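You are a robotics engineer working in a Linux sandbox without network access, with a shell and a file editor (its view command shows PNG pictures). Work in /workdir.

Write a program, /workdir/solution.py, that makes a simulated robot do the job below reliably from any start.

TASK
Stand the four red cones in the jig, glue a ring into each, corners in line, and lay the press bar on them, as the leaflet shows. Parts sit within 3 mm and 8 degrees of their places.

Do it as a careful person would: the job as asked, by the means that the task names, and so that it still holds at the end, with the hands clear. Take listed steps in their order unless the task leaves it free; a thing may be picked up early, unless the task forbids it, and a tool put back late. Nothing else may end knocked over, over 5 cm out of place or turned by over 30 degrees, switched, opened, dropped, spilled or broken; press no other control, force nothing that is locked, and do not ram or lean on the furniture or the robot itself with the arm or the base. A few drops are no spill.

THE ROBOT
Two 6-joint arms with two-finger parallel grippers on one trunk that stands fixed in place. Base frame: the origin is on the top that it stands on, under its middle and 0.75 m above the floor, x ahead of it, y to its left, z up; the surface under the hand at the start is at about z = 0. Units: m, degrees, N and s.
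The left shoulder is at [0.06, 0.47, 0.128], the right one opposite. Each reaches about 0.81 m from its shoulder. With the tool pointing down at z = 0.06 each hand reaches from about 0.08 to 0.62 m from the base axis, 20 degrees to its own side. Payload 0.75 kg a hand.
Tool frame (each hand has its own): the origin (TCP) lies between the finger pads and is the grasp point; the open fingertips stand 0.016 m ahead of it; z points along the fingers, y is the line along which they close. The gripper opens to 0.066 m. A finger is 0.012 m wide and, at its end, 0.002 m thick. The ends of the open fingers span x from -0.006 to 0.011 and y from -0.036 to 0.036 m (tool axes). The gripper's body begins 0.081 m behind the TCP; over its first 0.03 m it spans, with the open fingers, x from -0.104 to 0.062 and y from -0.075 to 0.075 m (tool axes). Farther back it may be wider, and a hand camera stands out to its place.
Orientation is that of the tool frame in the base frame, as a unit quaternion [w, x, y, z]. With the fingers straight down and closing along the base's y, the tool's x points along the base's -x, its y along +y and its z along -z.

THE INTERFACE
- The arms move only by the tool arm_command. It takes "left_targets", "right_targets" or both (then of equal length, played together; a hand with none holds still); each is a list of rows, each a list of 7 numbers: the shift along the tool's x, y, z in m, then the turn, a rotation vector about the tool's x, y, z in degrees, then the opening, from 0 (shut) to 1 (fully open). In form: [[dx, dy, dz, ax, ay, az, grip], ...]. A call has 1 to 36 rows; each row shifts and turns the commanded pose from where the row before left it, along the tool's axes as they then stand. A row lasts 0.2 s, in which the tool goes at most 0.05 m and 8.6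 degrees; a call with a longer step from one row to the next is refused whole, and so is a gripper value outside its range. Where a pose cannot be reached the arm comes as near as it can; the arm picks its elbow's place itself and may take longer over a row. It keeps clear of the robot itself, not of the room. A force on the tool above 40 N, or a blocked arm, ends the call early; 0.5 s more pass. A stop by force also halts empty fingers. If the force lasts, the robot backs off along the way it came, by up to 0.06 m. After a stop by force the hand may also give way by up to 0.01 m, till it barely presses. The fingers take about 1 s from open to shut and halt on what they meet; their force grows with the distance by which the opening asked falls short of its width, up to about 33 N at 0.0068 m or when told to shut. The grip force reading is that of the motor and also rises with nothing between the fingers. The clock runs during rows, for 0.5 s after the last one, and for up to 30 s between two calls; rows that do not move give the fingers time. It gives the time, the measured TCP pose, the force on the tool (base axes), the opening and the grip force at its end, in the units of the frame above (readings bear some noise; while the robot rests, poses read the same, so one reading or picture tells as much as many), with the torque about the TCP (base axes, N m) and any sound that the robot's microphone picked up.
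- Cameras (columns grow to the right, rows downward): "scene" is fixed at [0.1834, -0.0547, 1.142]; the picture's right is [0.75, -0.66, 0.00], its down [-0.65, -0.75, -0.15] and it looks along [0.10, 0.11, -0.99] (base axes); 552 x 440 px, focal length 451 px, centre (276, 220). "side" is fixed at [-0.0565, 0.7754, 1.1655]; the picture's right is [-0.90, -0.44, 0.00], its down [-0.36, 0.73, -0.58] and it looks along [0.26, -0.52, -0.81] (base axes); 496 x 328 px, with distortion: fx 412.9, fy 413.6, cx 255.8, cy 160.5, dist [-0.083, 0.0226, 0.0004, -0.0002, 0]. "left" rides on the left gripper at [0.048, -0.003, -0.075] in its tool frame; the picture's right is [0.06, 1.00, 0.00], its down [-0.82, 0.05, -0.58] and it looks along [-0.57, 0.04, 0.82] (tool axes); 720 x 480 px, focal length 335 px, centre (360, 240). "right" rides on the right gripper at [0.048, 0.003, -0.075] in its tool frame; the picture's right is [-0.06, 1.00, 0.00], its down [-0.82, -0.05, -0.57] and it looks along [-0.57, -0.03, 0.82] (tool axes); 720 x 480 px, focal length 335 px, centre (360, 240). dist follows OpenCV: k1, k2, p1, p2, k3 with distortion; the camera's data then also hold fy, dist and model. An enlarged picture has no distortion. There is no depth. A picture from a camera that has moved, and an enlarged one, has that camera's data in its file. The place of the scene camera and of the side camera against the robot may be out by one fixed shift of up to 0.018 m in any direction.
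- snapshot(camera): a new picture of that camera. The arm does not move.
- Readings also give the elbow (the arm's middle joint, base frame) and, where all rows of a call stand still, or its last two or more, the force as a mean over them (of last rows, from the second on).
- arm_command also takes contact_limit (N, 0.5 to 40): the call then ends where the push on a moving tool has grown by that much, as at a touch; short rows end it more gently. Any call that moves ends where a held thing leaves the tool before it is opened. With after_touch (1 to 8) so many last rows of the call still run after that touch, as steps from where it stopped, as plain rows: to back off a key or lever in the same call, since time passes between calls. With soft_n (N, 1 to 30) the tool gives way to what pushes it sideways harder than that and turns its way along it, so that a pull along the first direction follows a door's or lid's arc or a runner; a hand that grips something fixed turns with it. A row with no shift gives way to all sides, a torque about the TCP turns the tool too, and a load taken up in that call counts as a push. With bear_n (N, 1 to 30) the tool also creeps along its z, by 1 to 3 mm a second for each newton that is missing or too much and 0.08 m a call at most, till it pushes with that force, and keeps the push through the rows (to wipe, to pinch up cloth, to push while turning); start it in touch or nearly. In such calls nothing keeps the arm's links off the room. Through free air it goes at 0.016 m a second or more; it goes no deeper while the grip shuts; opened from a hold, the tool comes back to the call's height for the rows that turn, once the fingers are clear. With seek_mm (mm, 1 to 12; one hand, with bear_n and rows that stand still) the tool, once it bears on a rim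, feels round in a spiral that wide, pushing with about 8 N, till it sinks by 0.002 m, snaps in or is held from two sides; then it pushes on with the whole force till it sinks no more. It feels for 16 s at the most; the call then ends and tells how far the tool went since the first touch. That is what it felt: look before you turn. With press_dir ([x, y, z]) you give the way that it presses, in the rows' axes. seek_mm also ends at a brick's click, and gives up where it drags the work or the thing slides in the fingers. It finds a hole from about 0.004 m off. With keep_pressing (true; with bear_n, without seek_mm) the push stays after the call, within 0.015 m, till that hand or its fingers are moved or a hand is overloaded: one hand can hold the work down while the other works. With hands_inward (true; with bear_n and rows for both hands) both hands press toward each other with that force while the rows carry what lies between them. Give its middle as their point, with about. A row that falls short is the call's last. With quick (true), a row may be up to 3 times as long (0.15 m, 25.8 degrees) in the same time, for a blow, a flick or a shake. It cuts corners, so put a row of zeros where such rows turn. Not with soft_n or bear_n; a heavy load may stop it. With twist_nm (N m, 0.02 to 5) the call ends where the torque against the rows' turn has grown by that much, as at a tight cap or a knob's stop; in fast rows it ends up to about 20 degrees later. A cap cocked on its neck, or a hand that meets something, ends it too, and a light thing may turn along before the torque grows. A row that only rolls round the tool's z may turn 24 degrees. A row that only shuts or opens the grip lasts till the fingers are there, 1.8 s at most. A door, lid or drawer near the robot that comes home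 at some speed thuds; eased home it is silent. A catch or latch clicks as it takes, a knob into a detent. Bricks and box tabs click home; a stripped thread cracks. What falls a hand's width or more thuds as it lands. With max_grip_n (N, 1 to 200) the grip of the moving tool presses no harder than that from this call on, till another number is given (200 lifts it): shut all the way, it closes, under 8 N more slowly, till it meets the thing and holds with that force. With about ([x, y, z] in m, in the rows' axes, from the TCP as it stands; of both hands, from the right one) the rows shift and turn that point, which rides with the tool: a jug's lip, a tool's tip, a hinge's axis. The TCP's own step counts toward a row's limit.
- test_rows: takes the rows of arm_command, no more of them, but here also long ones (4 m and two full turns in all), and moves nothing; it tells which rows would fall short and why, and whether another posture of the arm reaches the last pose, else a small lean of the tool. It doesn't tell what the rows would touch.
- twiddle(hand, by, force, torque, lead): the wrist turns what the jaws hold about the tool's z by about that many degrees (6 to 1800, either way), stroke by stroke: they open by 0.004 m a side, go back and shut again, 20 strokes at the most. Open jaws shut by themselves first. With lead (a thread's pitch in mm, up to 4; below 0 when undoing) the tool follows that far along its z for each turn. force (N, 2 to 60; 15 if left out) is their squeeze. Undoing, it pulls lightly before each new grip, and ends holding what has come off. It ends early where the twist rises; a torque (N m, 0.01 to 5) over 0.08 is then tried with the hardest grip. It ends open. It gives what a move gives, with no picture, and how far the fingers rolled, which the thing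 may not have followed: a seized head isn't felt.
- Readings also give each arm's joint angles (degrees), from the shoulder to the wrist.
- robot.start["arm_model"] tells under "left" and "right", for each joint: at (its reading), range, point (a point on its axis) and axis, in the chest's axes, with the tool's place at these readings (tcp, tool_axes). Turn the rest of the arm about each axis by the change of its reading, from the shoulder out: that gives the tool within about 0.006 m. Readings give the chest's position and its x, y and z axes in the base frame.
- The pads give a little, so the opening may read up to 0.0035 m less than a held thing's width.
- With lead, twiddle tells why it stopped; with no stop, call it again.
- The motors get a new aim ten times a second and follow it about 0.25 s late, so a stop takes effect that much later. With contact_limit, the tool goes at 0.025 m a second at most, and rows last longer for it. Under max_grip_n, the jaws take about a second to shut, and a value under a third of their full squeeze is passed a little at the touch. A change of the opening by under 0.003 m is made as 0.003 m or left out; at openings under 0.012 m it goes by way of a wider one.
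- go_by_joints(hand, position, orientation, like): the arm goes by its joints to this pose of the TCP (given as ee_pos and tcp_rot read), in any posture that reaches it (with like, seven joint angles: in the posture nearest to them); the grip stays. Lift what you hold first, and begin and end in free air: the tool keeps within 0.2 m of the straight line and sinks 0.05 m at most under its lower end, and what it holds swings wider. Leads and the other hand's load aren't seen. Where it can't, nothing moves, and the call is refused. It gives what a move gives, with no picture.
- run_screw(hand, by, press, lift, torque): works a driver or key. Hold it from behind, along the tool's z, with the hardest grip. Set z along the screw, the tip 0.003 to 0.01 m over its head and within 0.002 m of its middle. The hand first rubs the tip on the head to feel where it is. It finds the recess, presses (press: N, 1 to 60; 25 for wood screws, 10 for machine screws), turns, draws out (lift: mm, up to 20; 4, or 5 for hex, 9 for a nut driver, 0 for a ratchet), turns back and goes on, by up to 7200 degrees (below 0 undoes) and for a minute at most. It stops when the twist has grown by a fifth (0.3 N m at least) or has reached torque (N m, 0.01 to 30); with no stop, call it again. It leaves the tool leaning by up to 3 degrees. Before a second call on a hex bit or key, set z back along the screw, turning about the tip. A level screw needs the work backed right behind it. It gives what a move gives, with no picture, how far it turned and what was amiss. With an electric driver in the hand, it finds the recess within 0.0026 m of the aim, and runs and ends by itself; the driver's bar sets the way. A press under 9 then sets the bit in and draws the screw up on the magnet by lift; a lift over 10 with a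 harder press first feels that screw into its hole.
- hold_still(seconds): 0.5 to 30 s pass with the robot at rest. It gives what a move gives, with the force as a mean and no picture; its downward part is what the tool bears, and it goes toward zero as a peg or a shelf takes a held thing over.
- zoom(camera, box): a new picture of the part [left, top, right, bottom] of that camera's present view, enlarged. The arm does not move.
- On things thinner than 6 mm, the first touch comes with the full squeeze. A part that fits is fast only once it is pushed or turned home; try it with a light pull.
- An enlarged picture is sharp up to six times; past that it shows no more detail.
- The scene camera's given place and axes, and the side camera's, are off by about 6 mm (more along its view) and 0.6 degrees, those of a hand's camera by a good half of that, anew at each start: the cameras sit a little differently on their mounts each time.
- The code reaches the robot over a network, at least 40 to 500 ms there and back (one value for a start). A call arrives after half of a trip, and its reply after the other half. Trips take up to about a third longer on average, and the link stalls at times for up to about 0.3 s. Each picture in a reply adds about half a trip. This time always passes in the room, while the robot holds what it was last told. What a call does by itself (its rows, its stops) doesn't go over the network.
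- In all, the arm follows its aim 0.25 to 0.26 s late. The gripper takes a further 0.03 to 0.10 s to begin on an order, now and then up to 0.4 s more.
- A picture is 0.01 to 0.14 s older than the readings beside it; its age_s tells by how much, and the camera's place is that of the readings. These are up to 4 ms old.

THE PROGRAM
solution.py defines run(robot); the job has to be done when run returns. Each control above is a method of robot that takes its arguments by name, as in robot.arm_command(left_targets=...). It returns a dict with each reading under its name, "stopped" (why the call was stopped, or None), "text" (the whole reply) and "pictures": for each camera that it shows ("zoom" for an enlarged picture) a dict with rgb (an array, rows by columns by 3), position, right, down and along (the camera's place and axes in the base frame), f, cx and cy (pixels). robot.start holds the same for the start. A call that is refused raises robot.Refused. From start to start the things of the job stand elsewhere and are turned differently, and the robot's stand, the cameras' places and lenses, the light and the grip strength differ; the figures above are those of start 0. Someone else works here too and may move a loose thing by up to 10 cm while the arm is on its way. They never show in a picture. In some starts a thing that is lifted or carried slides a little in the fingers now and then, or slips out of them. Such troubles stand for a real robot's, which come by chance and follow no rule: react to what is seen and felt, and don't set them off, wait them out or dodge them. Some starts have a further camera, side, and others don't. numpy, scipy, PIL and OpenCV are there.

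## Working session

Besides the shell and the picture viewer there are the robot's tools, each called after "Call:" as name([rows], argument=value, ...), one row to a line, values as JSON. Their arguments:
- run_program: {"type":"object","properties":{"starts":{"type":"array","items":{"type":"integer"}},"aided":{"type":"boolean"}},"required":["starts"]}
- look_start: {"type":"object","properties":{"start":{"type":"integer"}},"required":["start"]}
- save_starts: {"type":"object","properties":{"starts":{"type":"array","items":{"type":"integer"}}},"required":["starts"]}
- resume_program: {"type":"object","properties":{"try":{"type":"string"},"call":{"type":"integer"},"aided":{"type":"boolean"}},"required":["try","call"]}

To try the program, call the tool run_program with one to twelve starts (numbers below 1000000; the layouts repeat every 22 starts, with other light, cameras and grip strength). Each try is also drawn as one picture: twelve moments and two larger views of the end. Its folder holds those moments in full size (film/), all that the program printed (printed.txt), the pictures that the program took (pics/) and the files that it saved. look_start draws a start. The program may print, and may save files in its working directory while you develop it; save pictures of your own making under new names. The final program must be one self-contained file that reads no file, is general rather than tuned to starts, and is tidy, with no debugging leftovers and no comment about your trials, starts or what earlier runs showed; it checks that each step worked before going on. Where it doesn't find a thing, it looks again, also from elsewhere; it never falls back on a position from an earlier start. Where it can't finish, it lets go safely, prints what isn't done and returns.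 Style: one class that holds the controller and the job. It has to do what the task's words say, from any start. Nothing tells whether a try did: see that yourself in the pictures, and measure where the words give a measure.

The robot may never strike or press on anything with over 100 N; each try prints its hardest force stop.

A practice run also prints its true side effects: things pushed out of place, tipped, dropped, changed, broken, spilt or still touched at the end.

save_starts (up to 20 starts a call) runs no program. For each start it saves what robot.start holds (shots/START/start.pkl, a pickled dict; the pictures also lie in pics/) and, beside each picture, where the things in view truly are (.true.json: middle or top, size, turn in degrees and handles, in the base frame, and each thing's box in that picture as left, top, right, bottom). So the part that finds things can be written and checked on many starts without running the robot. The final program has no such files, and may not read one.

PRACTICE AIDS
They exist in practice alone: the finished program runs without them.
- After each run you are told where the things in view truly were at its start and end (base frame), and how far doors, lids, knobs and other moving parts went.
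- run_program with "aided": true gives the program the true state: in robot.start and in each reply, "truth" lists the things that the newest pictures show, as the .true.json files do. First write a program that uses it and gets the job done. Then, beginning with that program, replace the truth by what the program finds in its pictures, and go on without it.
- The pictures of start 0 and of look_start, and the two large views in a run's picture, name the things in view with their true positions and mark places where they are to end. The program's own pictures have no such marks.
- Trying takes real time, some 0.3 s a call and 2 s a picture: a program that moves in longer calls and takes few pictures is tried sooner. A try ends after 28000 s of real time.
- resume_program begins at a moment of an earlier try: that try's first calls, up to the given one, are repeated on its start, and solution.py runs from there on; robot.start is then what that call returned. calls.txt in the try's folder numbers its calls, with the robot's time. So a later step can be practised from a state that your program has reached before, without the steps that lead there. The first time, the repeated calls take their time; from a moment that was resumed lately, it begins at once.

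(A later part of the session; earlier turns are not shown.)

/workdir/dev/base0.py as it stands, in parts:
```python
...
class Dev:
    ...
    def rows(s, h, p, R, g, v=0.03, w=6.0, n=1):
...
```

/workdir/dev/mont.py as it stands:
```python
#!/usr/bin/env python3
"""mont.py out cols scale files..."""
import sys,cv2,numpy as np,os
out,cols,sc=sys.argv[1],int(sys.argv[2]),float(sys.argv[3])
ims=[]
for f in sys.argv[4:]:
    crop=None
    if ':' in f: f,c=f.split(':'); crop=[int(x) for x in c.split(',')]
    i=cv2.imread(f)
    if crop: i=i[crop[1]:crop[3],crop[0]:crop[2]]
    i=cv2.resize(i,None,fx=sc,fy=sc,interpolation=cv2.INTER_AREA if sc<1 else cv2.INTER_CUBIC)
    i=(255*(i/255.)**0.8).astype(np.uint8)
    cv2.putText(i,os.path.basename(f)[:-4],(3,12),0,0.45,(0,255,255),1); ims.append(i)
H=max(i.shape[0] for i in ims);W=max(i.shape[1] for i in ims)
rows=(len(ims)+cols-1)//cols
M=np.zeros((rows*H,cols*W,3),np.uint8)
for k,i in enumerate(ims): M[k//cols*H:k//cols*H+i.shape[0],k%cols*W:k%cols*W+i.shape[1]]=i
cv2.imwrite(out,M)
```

View /workdir/v/a.png

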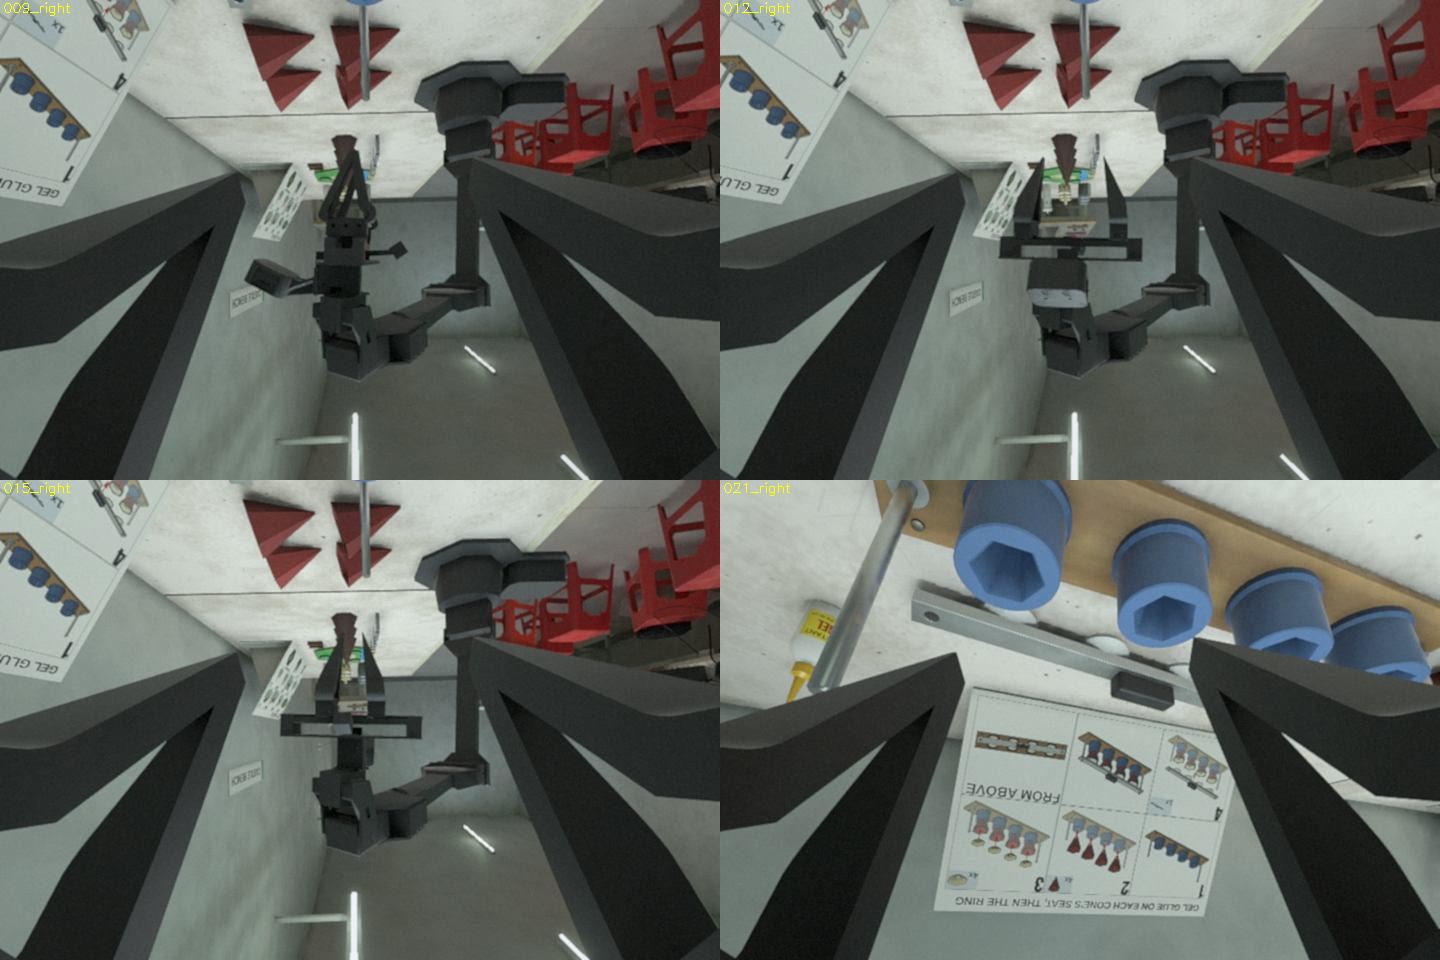

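View /workdir/v/b.png

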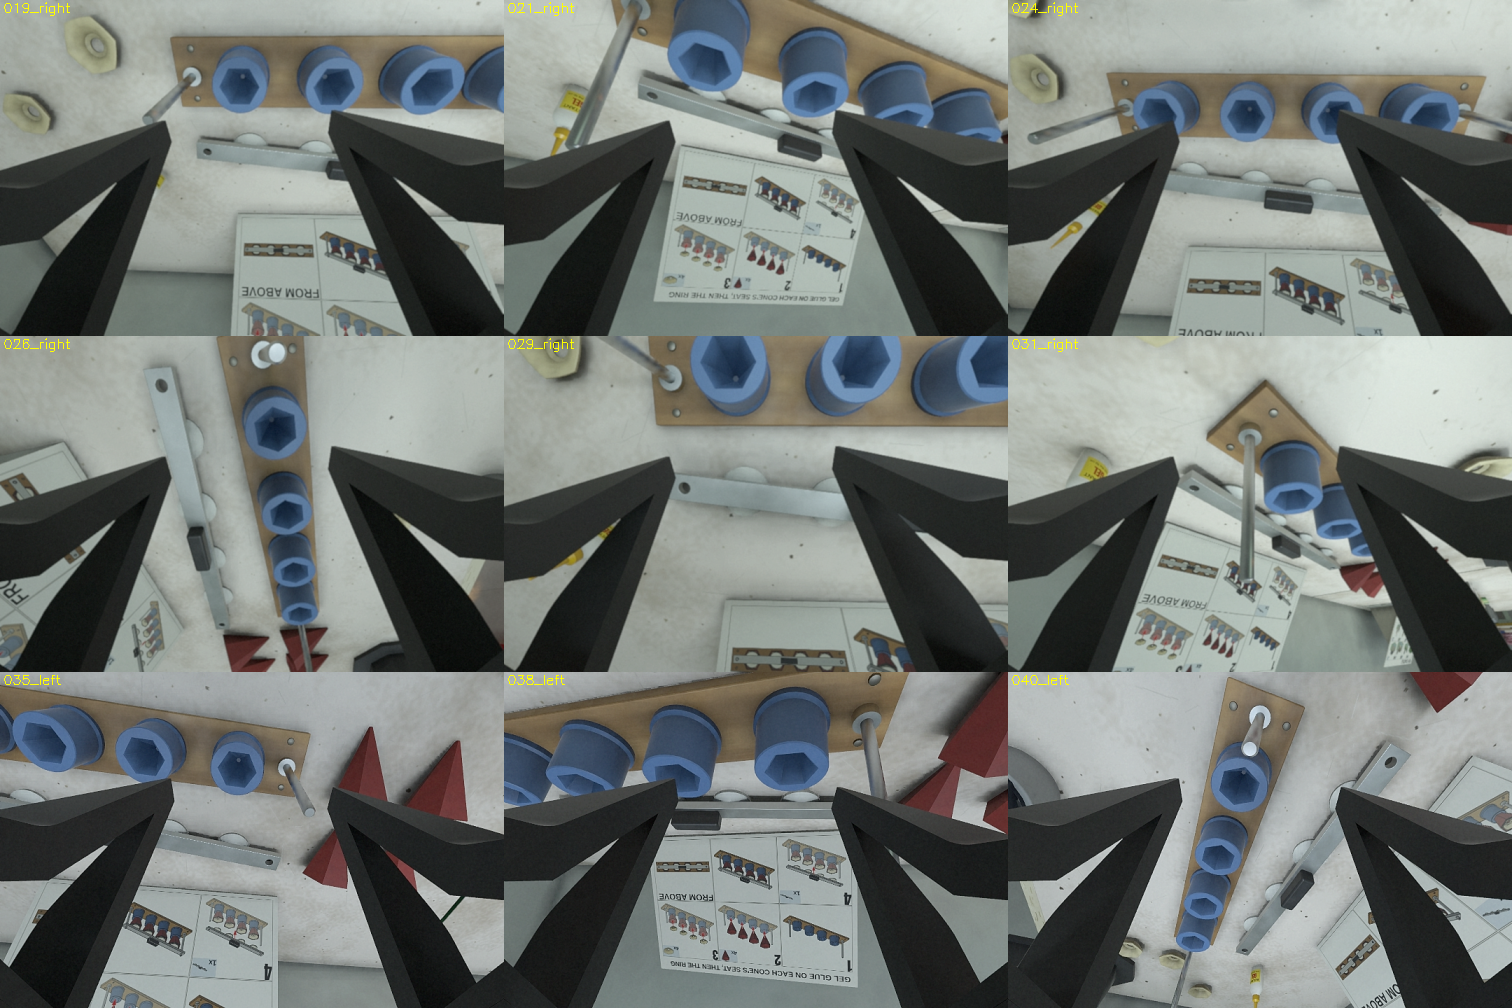

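```bash
cd /workdir; d=runs/006_start4/pics; dev/mont.py v/a.png 3 2.6 $d/009_right.png:230,130,430,380 $d/012_right.png:250,130,450,380 $d/015_right.png:250,130,450,380; dev/mont.py v/b.png 3 1 $d/001_zoom.png $d/003_zoom.png $d/005_zoom.png
```

```text
(no output)
```

View /workdir/v/a.png

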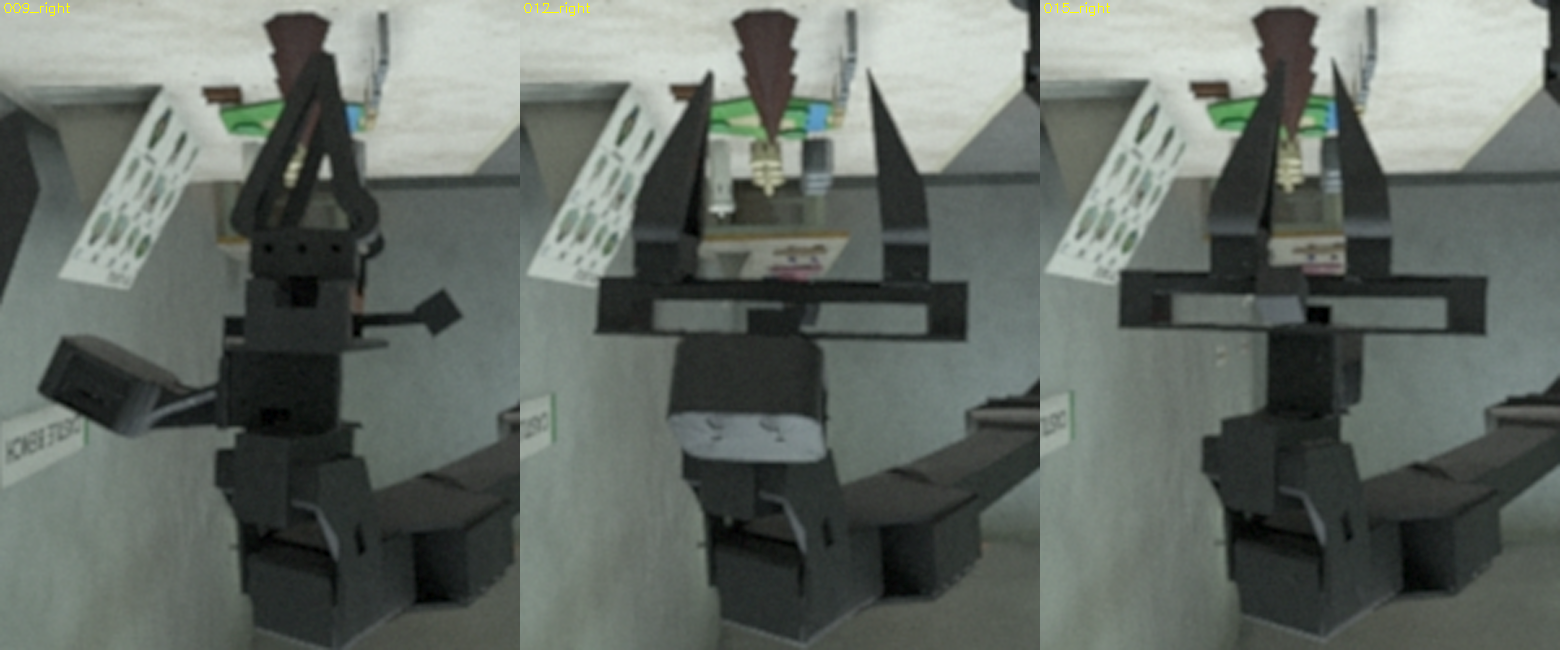

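View /workdir/v/b.png

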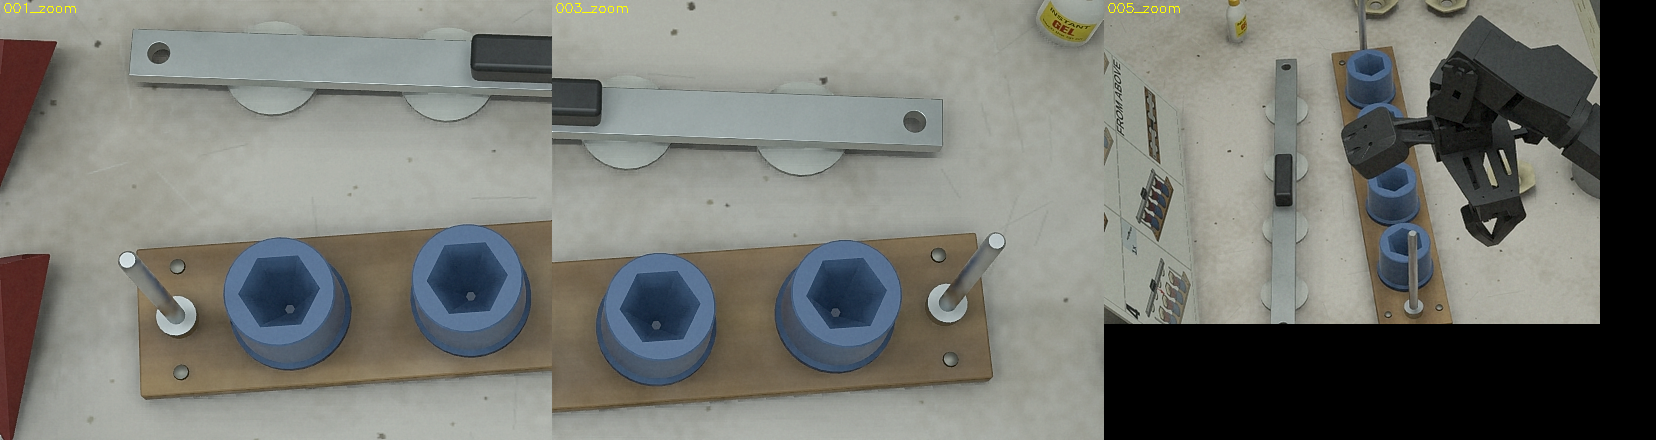

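```bash
cd /workdir; cat > dev/v0.py <<'E'
import json, numpy as np, cv2
from types import SimpleNamespace as NS
from scipy.spatial import ConvexHull
from scipy.spatial.transform import Rotation as Rot
from scipy.optimize import least_squares
np.set_printoptions(precision=2, suppress=True, linewidth=170)
def vr(v): return Rot.from_rotvec(v, degrees=True).as_matrix()
def rv(R): return Rot.from_matrix(R).as_rotvec(degrees=True)
def pose(p=(0,0,0),R=np.eye(3)):
    T=np.eye(4);T[:3,:3]=R;T[:3,3]=p;return T
def ap(T,P): return P@T[:3,:3].T+T[:3,3]
def loop(r,z,n=24,x=0,y=0,ph=0,ry=None):
    a=np.radians(ph+np.arange(n)*360/n); return np.c_[x+r*np.cos(a),y+(ry or r)*np.sin(a),np.full(n,z)]
def box(hx,hy,z0,z1,x=0,y=0): return np.array([[x+a*hx,y+b*hy,z] for z in (z0,z1) for a in (-1,1) for b in (-1,1)])
def solid(V,name,decals=()):
    h=ConvexHull(V);eq=h.equations;E=[];N=[]
    for f,tri in enumerate(h.simplices):
        for k in range(3):
            g=h.neighbors[f,k]
            if g>f and eq[f,:3]@eq[g,:3]<0.99999: E.append(np.delete(tri,k));N.append((eq[f,:3],eq[g,:3]))
    N=list(N);sharp=[a@b<0.8 for a,b in N]
    for D,n in decals:
        k=len(V);V=np.vstack([V,D])
        for i in range(len(D)): E.append((k+i,k+(i+1)%len(D)));N.append((n,n));sharp.append(True)
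    return NS(V=V,E=np.array(E),N=np.array(N,float),sharp=np.array(sharp),planes=np.unique(eq.round(7),axis=0),name=name)
def load(f):
    c=json.load(open(f[:-4]+'.json'));img=cv2.imread(f).astype(np.float32)
    return NS(T=pose(c['position'],Rot.from_matrix(np.array([c['right'],c['down'],c['along']]).T).as_matrix()),f=c['f'],c=np.array([c['cx'],c['cy']]),img=img,sm=cv2.GaussianBlur(img,(0,0),0.8))
def proj(v,Q): return Q[...,:2]/Q[...,2:]*v.f+v.c
def samples(v,M,parts,step=5):
    """M: object->camera"""
    c=np.linalg.inv(M)[:3,3];out=[]
    for k,s in enumerate(parts):
        A,B=s.V[s.E[:,0]],s.V[s.E[:,1]]
        fr=np.einsum('ejk,ek->ej',s.N,c-A)>0
        use=(fr[:,0]!=fr[:,1])|(fr.all(1)&s.sharp)
        for e in np.nonzero(use)[0]:
            Q=ap(M,np.array([A[e],B[e]]))
            if Q[:,2].min()<0.02: continue
            u=proj(v,Q);L=np.linalg.norm(u[1]-u[0])
            if L<1: continue
            n=int(min(80,max(1,L/step)));t=(u[1]-u[0])/L
            for a in (np.arange(n)+.5)/n: out.append((k,*s.E[e],a,t[1],-t[0]))
    o=np.array(out);P=points(parts,o);u=proj(v,ap(M,P));H,W=v.img.shape[:2]
    ok=(u[:,0]>3)&(u[:,0]<W-4)&(u[:,1]>3)&(u[:,1]<H-4)
    for k,s in enumerate(parts):
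        d0=P@s.planes[:,:3].T+s.planes[:,3]+2e-4;d1=c@s.planes[:,:3].T+s.planes[:,3]+2e-4
        with np.errstate(all='ignore'): t=d0/(d0-d1)
        lo=np.where(d0>0,np.where(d1<0,t,2),0).max(1);hi=np.where((d0<=0)&(d1>0),t,1).min(1)
        ok&=~((lo<hi)&(o[:,0]!=k))
    return o[ok]
def points(parts,o):
    off=np.cumsum([0]+[len(s.V) for s in parts]);V=np.vstack([s.V for s in parts]);b=off[o[:,0].astype(int)]
    return V[b+o[:,1].astype(int)]*(1-o[:,3:4])+V[b+o[:,2].astype(int)]*o[:,3:4]
def search(v,u,n,R,dark=0):
    s=np.arange(-R-2,R+2.01,.5);t=np.c_[-n[:,1],n[:,0]];pr=0
    for a in (-1.5,0,1.5):
        m=(u[:,None]+s[None,:,None]*n[:,None]+a*t[:,None]-.5).astype(np.float32)
        pr=pr+cv2.remap(v.sm,m[...,0],m[...,1],cv2.INTER_LINEAR,borderMode=cv2.BORDER_REPLICATE)/3
    g=np.linalg.norm(pr[:,2:]-pr[:,:-2],axis=2);s=s[1:-1]
    pk=(g[:,1:-1]>=g[:,2:])&(g[:,1:-1]>g[:,:-2])
    sc=pk*g[:,1:-1]/(g[:,1:-1]+8)*np.exp(-.5*(s[1:-1]/R)**2)
    i=sc.argmax(1)+1;k=np.arange(len(u));a,b,c=g[k,i-1],g[k,i],g[k,i+1]
    d=s[i]+.25*(a-c)/np.minimum(a-2*b+c,-1e-6)
    w=(sc.max(1)>0.2)*b/(b+8)
    if dark: w*=pr.max(2).min(1)>dark
    return u+np.clip(d,-R-2,R+2)[:,None]*n,w
def draw(v,M,parts,sc=1):
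    im=cv2.resize(v.img,None,fx=sc,fy=sc).astype(np.uint8)
    for u in proj(v,ap(M,points(parts,samples(v,M,parts,3)))): cv2.circle(im,(int(u[0]*sc),int(u[1]*sc)),0,(0,255,0),-1)
    return im
UP=(0,0,1)
JP=dict(pitch=100,top=65,rt=29,rb=33,rf=34.5,zf=17,hexr=21.2,pz=12,px=42,py=232,pin=213,pr=4,pt=160,cr=11,cz=20,sx=29,sy=213,sr=4)
def jig(P,build=True):
    P=NS(**{k:x/1000 for k,x in P.items()});o=[]
    for y in np.array([-1.5,-.5,.5,1.5])*P.pitch:
        o.append((np.vstack([loop(P.rt,P.top,y=y),loop(P.rb,P.zf,y=y)]),'sock',[(loop(P.hexr,P.top,6,y=y,ph=30),UP)]))
        o.append((np.vstack([loop(P.rf,P.pz,y=y),loop(P.rf,P.zf,y=y)]),'flange',[]))
    o.append((box(P.px,P.py,0,P.pz),'plate',[(loop(P.sr,P.pz,12,x=a*P.sx,y=b*P.sy),UP) for a in (-1,1) for b in (-1,1)]))
    for y in (-P.pin,P.pin):
        o.append((np.vstack([loop(P.pr,P.cz,16,y=y),loop(P.pr,P.pt,16,y=y)]),'pin',[]))
        o.append((np.vstack([loop(P.cr,P.pz,y=y),loop(P.cr,P.cz,y=y)]),'collar',[]))
    return [solid(*a) if build else NS(V=np.vstack([a[0]]+[d for d,_ in a[2]])) for a in o]
E
cat > dev/fitjig0.py <<'E'
import sys; sys.path.insert(0,'dev')
from v0 import *
d='runs/006_start4/pics/'
# rough hand-picked points: socket tops (index from right), pin tops, collars
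k=1/0.7
obs={'019_right':dict(s0=(240,86),s1=(336,86),s2=(437,86),p0=(149,119),c0=(192,76)),
'021_right':dict(s0=(201,55),s1=(310,96),p0=(69,141),c0=(134,8)),
'024_right':dict(s0=(152,119),s1=(238,119),s3=(426,121),p0=(25,138),c0=(115,107)),
'026_right':dict(s0=(276,96),s1=(287,178),s2=(294,238),s3=(300,278),p0=(277,17),c0=(264,19)),
'031_right':dict(s0=(285,160),s1=(339,189),p0=(240,243),c0=(241,101)),
'035_left':dict(s3=(238,101),s2=(146,91),s1=(41,78),p1=(308,138),c1=(286,94)),
'040_left':dict(s3=(231,114),s2=(210,186),s1=(196,236),s0=(184,269),p1=(243,78),c1=(252,45))}
obs={n:{a:np.array(b)*k for a,b in o.items()} for n,o in obs.items()}
obs['001_zoom']=dict(s3=(279,289),s2=(466,277),p1=(127,260),c1=(176,316))
obs['003_zoom']=dict(s0=(294,292),s1=(108,305),p0=(445,241),c0=(396,302))
V={n:load(d+n+'.png') for n in obs}
def pt(key,x):
    i=int(key[1])
    return {'s':[0,(i-1.5)*.1,x[3]],'p':[0,(2*i-1)*x[4],x[5]],'c':[0,(2*i-1)*x[4],x[6]]}[key[0]]
def cam(n,j,x):
    if 'zoom' in n: return V[n].T
    e=x[7+6*j:13+6*j];T=V[n].T.copy();T[:3,:3]=vr(e[:3])@T[:3,:3];T[:3,3]+=e[3:]/1000;return T
def res(x):
    J=pose([x[0],x[1],0],vr([0,0,x[2]]));r=[]
    for j,(n,o) in enumerate(obs.items()):
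        M=np.linalg.inv(cam(n,j,x))@J
        for key,u in o.items(): r+=list((proj(V[n],ap(M,np.array(pt(key,x))))-u)*(0.1 if 'zoom' in n else 1))
    return np.r_[r,x[7:]/5]
s=least_squares(res,np.r_[.28,-.02,0,.065,.213,.16,.02,np.zeros(42)])
print(s.x[:7]*[1e3,1e3,1,1e3,1e3,1e3,1e3]);print(s.x[7:].reshape(-1,6));print(np.abs(s.fun).mean())
import pickle
J=pose([s.x[0],s.x[1],0],vr([0,0,s.x[2]]))
pickle.dump((J,{n:np.linalg.inv(cam(n,j,s.x))@J for j,n in enumerate(obs)}),open('dev/j0.pkl','wb'))
E
python3 dev/fitjig0.py
```

```text
[282.41 -26.39  -0.72  67.19 210.47 157.69  33.86]
[[-2.66  0.15  2.1   5.55  2.11 -0.86]
 [-5.49 -2.86 -0.15  5.11 11.89  0.87]
 [-1.96  0.97  2.5   8.11  0.69 -1.45]
 [-1.75  1.13  2.41  2.36  3.74  0.98]
 [-1.74  0.65  0.18  6.52 12.93 -0.02]
 [ 1.95  1.74  2.72  4.17 -1.99  9.35]
 [-1.48  2.11  4.44  1.15  2.65 -0.82]]
1.018855622423704
```

```bash
cd /workdir; cat >> dev/v0.py <<'E'
def shape_fit(model,P,free,views,Ms,ranges,dark=0,verbose=True):
    P=dict(P)
    for R in ranges:
        parts=model(P);data=[]
        for n,v in views.items():
            o=samples(v,Ms[n],parts);u=proj(v,ap(Ms[n],points(parts,o)))
            m,w=search(v,u,o[:,4:6],R,dark if 'zoom' not in n else 0);data.append((n,o[w>0],m[w>0],w[w>0]))
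        for it in range(3):
            p0=model(P,False);dp=[model({**P,k:P[k]+.1},False) for k in free];rows=[];rs=[];info={}
            for j,(n,o,m,w) in enumerate(data):
                v=views[n];M=Ms[n];X=points(p0,o)
                f=lambda M,X:((proj(v,ap(M,X))-m)*o[:,4:6]).sum(1)
                r=f(M,X);J=np.zeros((len(r),len(free)+6*len(data)))
                for i,q in enumerate(dp): J[:,i]=(f(M,points(q,o))-r)/.1
                for i in range(6):
                    e=np.zeros(6);e[i]=.01;J[:,len(free)+6*j+i]=(f(M@pose(e[3:]/1000,vr(e[:3])),X)-r)/.01
                ww=np.sqrt(w/(1+(r/max(.4,R/5))**2));rows.append(J*ww[:,None]);rs.append(r*ww);info[n]=np.median(np.abs(r))
            J=np.vstack(rows);r=np.concatenate(rs);x=-np.linalg.solve(J.T@J+.02*np.eye(J.shape[1]),J.T@r)
            for i,k in enumerate(free): P[k]+=x[i]
            for j,(n,*_) in enumerate(data):
                e=x[len(free)+6*j:][:6];Ms[n]=Ms[n]@pose(e[3:]/1000,vr(e[:3]))
    if verbose: print({k:round(float(x),1) for k,x in P.items()});print({k:round(float(x),2) for k,x in info.items()})
    return P
E
cat > dev/fitjig1.py <<'E'
import sys,pickle; sys.path.insert(0,'dev')
from v0 import *
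d='runs/006_start4/pics/'
J,Ms=pickle.load(open('dev/j0.pkl','rb'));V={n:load(d+n+'.png') for n in Ms}
P=dict(JP,top=67,pin=210.5,pt=158,cz=30,pz=15,zf=22,py=230,sy=210)
free=[k for k in P if k!='pitch']
P=shape_fit(jig,P,free,V,Ms,[10,10,8,6,5,4,3,3,2,2],dark=45)
for n in V:
    T=J@np.linalg.inv(Ms[n]);print(n,rv(T[:3,:3]@V[n].T[:3,:3].T),(T[:3,3]-V[n].T[:3,3])*1e3)
pickle.dump((J,Ms,P),open('dev/j1.pkl','wb'))
ims=[draw(V[n],Ms[n],jig(P)) for n in ['021_right','031_right','035_left','040_left']]
cv2.imwrite('v/a.png',np.vstack([np.hstack(ims[:2]),np.hstack(ims[2:])]))
E
time python3 dev/fitjig1.py
```

```text
{'pitch': 100.0, 'top': 63.7, 'rt': 29.1, 'rb': 33.6, 'rf': 33.6, 'zf': 11.9, 'hexr': 21.6, 'pz': 11.3, 'px': 41.8, 'py': 234.8, 'pin': 212.1, 'pr': 4.9, 'pt': 153.6, 'cr': 11.1, 'cz': 21.6, 'sx': 29.6, 'sy': 211.3, 'sr': 2.4}
{'019_right': 0.23, '021_right': 0.27, '024_right': 0.26, '026_right': 0.19, '031_right': 0.28, '035_left': 0.15, '040_left': 0.11, '001_zoom': 0.19, '003_zoom': 0.16}
019_right [-1.86  0.79  2.19] [ 5.72 -0.42 -1.76]
021_right [-3.17 -0.87  1.24] [ 8.43  0.73 -1.15]
024_right [-1.4   0.56  2.33] [ 6.5  -0.64 -2.1 ]
026_right [-1.8   1.45  2.27] [ 3.33  2.57 -0.9 ]
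031_right [-2.45  0.28  2.19] [ 2.74  2.18 -1.59]
035_left [-0.34  2.78  4.05] [9.88 6.27 4.37]
040_left [-0.83  2.59  4.34] [3.25 3.55 1.28]
001_zoom [-0.44 -0.29 -0.23] [-9.57  5.05 -7.43]
003_zoom [-0.51 -0.27 -0.26] [-9.18  6.59 -7.14]
real	0m2.894s
user	0m4.489s
sys	0m0.125s
```

View /workdir/v/a.png

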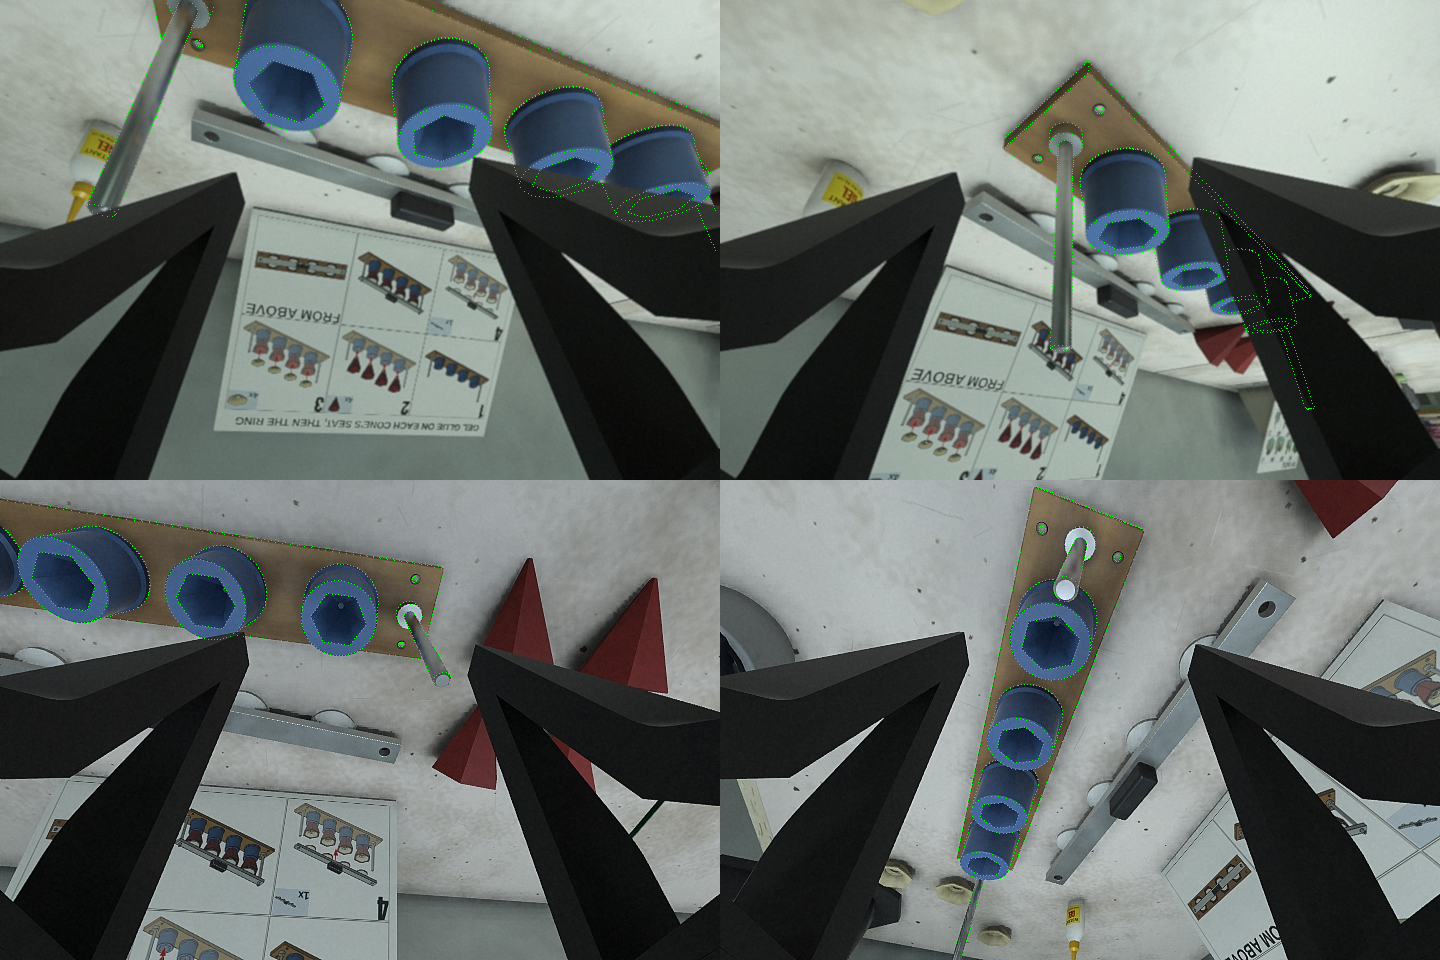

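```bash
cd /workdir; cat >> dev/v0.py <<'E'
BP=dict(L=228,hx=14,z0=14,z1=30,hole=212,hr=6.5,kx=11,ky=35,kz=48,pr=28,pz=4,pitch=100)
def mk(o,build): return [solid(*a) if build else NS(V=np.vstack([a[0]]+[d for d,_ in a[2]])) for a in o]
def bar(P,build=True):
    P=NS(**{k:x/1000 for k,x in P.items()})
    o=[(box(P.hx,P.L,P.z0,P.z1),'beam',[(loop(P.hr,P.z1,16,y=y),UP) for y in (-P.hole,P.hole)]),(box(P.kx,P.ky,P.z1,P.kz),'knob',[])]
    for y in np.array([-1.5,-.5,.5,1.5])*P.pitch: o.append((np.vstack([loop(P.pr,0,y=y),loop(P.pr,P.pz,y=y)]),'pad',[]))
    return mk(o,build)
E
cat > dev/fitbar.py <<'E'
import sys,pickle; sys.path.insert(0,'dev')
from v0 import *
d='runs/006_start4/pics/'
J,Ms,JP=pickle.load(open('dev/j1.pkl','rb'));V={n:load(d+n+'.png') for n in Ms}
# bar in the jig frame, from hole points
obs={'021_right':{0:(212,136)},'031_right':{0:(266,216)},'035_left':{1:(384,271)},'040_left':{1:(547,129)},'026_right':{0:(161/.7,49/.7)},'019_right':{0:(207/.7,151/.7)},'001_zoom':{1:(159,52)},'003_zoom':{0:(363,121)}}
def res(x):
    B=pose([x[0],x[1],0],vr([0,0,x[2]]))
    return np.concatenate([proj(V[n],ap(Ms[n]@B,np.array([0,(2*k-1)*x[3],x[4]])))-u for n,o in obs.items() for k,u in o.items()])
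s=least_squares(res,[.13,0,-6,.212,.03]);x=s.x;print(x*1000,np.abs(s.fun).mean())
B=pose([x[0],x[1],0],vr([0,0,x[2]]))
Mb={n:Ms[n]@B for n in Ms}
P=dict(BP,z1=x[4]*1000)
P=shape_fit(bar,P,[k for k in P if k not in('pitch','hole','z1')],V,Mb,[6,6,5,4,3,3,2,2],dark=15)
ims=[draw(V[n],Mb[n],bar(P)) for n in ['021_right','031_right','035_left','040_left']]
cv2.imwrite('v/a.png',cv2.resize(np.vstack([np.hstack([ims[0][80:280,160:520],ims[1][150:350,200:560]]),np.hstack([ims[2][150:350,100:460],ims[3][80:280,300:660]])]),None,fx=2,fy=2))
E
time python3 dev/fitbar.py
```

```text
[  129.39     5.52 -6263.88   212.32    22.03] 0.45823879736953543
{'L': 227.5, 'hx': 13.8, 'z0': 10.7, 'z1': 22.0, 'hole': 212.0, 'hr': 6.3, 'kx': 9.4, 'ky': 33.7, 'kz': 45.2, 'pr': 26.6, 'pz': 0.9, 'pitch': 100.0}
{'019_right': 0.25, '021_right': 0.28, '024_right': 0.28, '026_right': 0.25, '031_right': 0.59, '035_left': 0.16, '040_left': 0.18, '001_zoom': 0.32, '003_zoom': 0.31}
real	0m1.121s
user	0m1.207s
sys	0m0.116s
```

View /workdir/v/a.png

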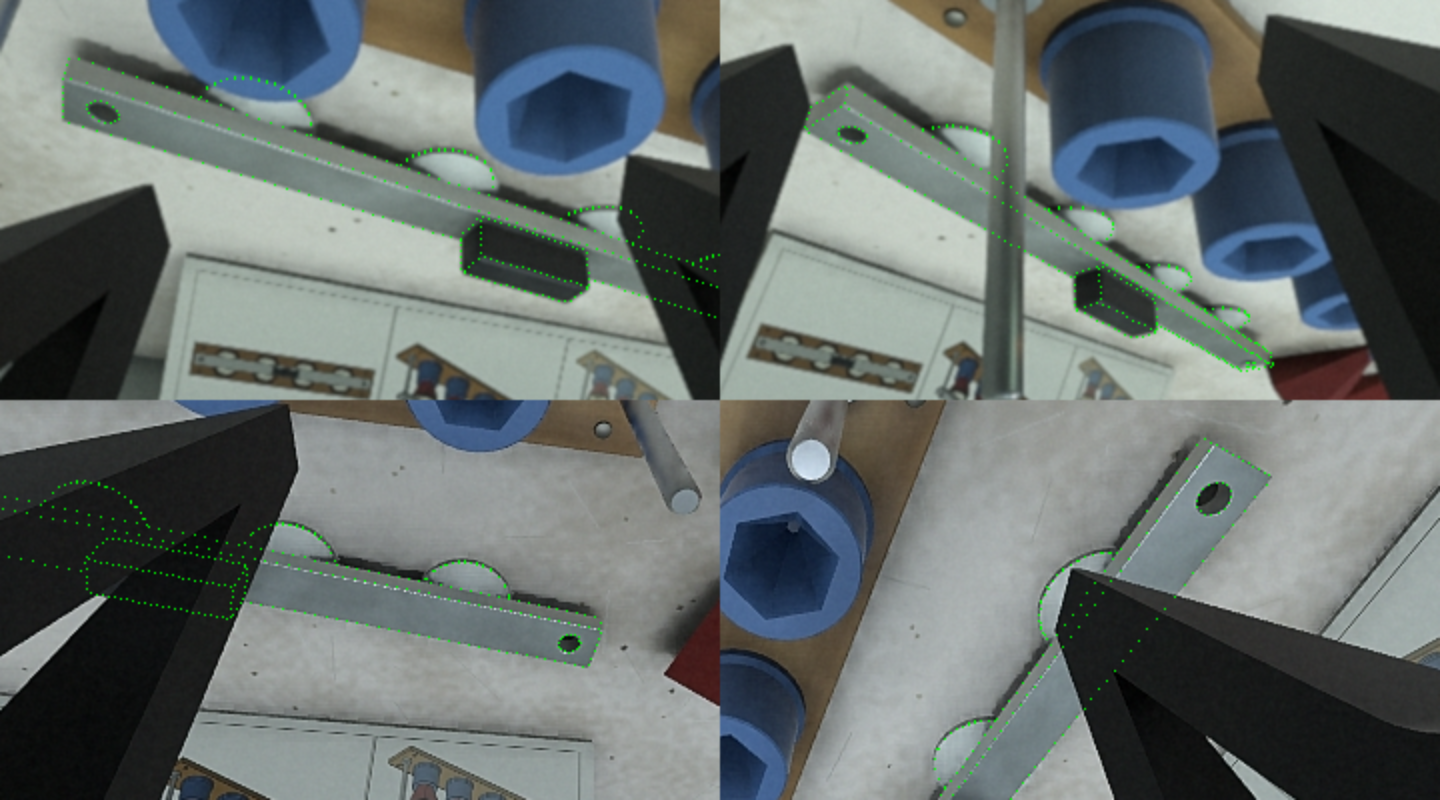

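```bash
cd /workdir; cat > dev/mount.py <<'E'
import sys,pickle; sys.path.insert(0,'dev')
from v0 import *
def qR(q): return Rot.from_quat([q[1], q[2], q[3], q[0]]).as_matrix()
for h in ('left','right'):
    A=[];ims=[]
    for i in range(40):
        s=pickle.load(open(f'shots/{i}/start.pkl','rb'));p=s['pictures'][h]
        T=np.linalg.inv(pose(s[h+'_ee_pos'],qR(s[h+'_tcp_rot'])))@pose(p['position'],Rot.from_matrix(np.array([p['right'],p['down'],p['along']]).T).as_matrix())
        A.append(np.r_[T[:3,3]*1000,rv(T[:3,:3]),p['f'],p['cx'],p['cy']]);ims.append(p['rgb'].mean(2))
        if i<4: print(h,A[-1])
    A=np.array(A);print(A.mean(0),A.std(0))
    cv2.imwrite(f'v/m{h}.png',np.clip(np.mean(ims,0)*2,0,255).astype(np.uint8))
E
python3 dev/mount.py; dev/mont.py v/a.png 2 1 v/mleft.png v/mright.png shots/1/pics/000_left.png shots/7/pics/000_right.png
```

```text
left [ 47.09  -2.99 -74.67 -28.03 -26.49  83.61 335.1  360.   240.  ]
left [ 47.39  -3.54 -74.59 -28.15 -26.52  83.53 335.1  360.   240.  ]
left [ 48.04  -3.65 -74.66 -28.08 -26.5   83.64 335.1  360.   240.  ]
left [ 48.59  -2.8  -74.55 -28.25 -26.54  83.58 335.1  360.   240.  ]
[ 47.92  -2.87 -74.61 -28.09 -26.47  83.63 335.1  360.   240.  ] [0.5  0.6  0.28 0.07 0.07 0.06 0.   0.   0.  ]
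right [ 47.92   2.93 -74.15 -26.82 -28.52  90.28 335.1  360.   240.  ]
right [ 47.83   3.08 -74.25 -27.04 -28.59  90.22 335.1  360.   240.  ]
right [ 47.94   2.96 -73.96 -26.87 -28.57  90.3  335.1  360.   240.  ]
right [ 48.03   2.59 -74.15 -26.96 -28.59  90.27 335.1  360.   240.  ]
[ 48.07   2.9  -74.07 -26.9  -28.55  90.22 335.1  360.   240.  ] [0.38 0.25 0.29 0.08 0.07 0.05 0.   0.   0.  ]
```

View /workdir/v/a.png

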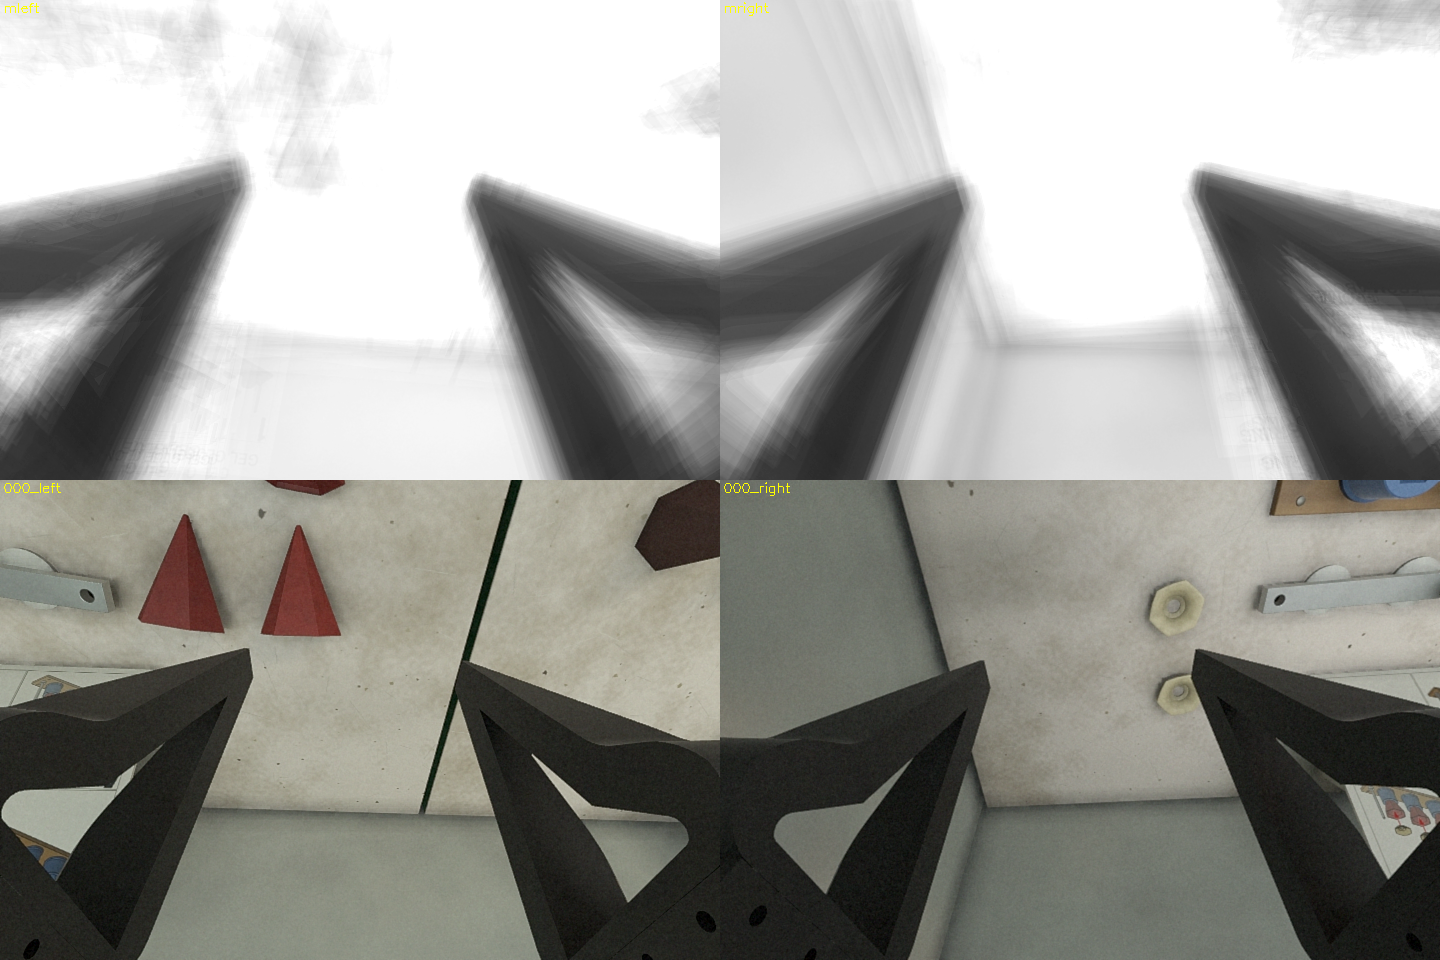

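```bash
cd /workdir; cat > dev/col.py <<'E'
import sys,pickle; sys.path.insert(0,'dev')
from v0 import *
def chroma(rgb):
    im=cv2.GaussianBlur(rgb.astype(np.float32),(0,0),1.0)+4
    L=np.log(im);a=L[...,0]-L[...,1];b=L[...,2]-L[...,1];y=im.mean(2)
    m=(y>np.percentile(y,55))&(abs(a)<.3)&(abs(b)<.35)
    return a-np.median(a[m]),b-np.median(b[m]),y/np.median(y[m]),(np.median(a[m]),np.median(b[m]),np.median(y[m]))
o=[]
for i,c in [(1,'scene'),(7,'scene'),(6,'scene'),(0,'right'),(7,'right'),(11,'scene')]:
    s=pickle.load(open(f'shots/{i}/start.pkl','rb'));a,b,y,w=chroma(s['pictures'][c]['rgb'])
    v=np.dstack([128+b*250,128+0*a,128+a*250]);o.append(cv2.resize(np.clip(v,0,255).astype(np.uint8),(552,440)))
cv2.imwrite('v/a.png',np.vstack([np.hstack(o[:3]),np.hstack(o[3:])]))
W=[];S={}
for i in range(40):
    s=pickle.load(open(f'shots/{i}/start.pkl','rb'))
    for c in ('scene','left','right'):
        a,b,y,w=chroma(s['pictures'][c]['rgb']);W.append(w)
        for t in json.load(open(f'shots/{i}/pics/000_{c}.true.json'))['things']:
            l,tp,r,bt=t['box'];dx,dy=(r-l)//4,(bt-tp)//4;sl=np.s_[max(0,tp+dy):bt-dy,max(0,l+dx):r-dx]
            if a[sl].size>20 and np.median(y[sl])>.17: S.setdefault(t['name'],[]).append([np.median(a[sl]),np.median(b[sl]),np.median(y[sl])])
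print(np.percentile(W,[0,50,100],axis=0))
for k,v in S.items(): print(k,np.percentile(v,[5,25,50,75,95],axis=0).T.tolist().__repr__()[:0],np.percentile(v,[5,25,50,75,95],axis=0).T.ravel())
E
python3 dev/col.py
```

```text
Traceback (most recent call last):
  File "/workdir/dev/col.py", line 19, in <module>
    l,tp,r,bt=t['box'];dx,dy=(r-l)//4,(bt-tp)//4;sl=np.s_[max(0,tp+dy):bt-dy,max(0,l+dx):r-dx]
              ~^^^^^^^
KeyError: 'box'
```

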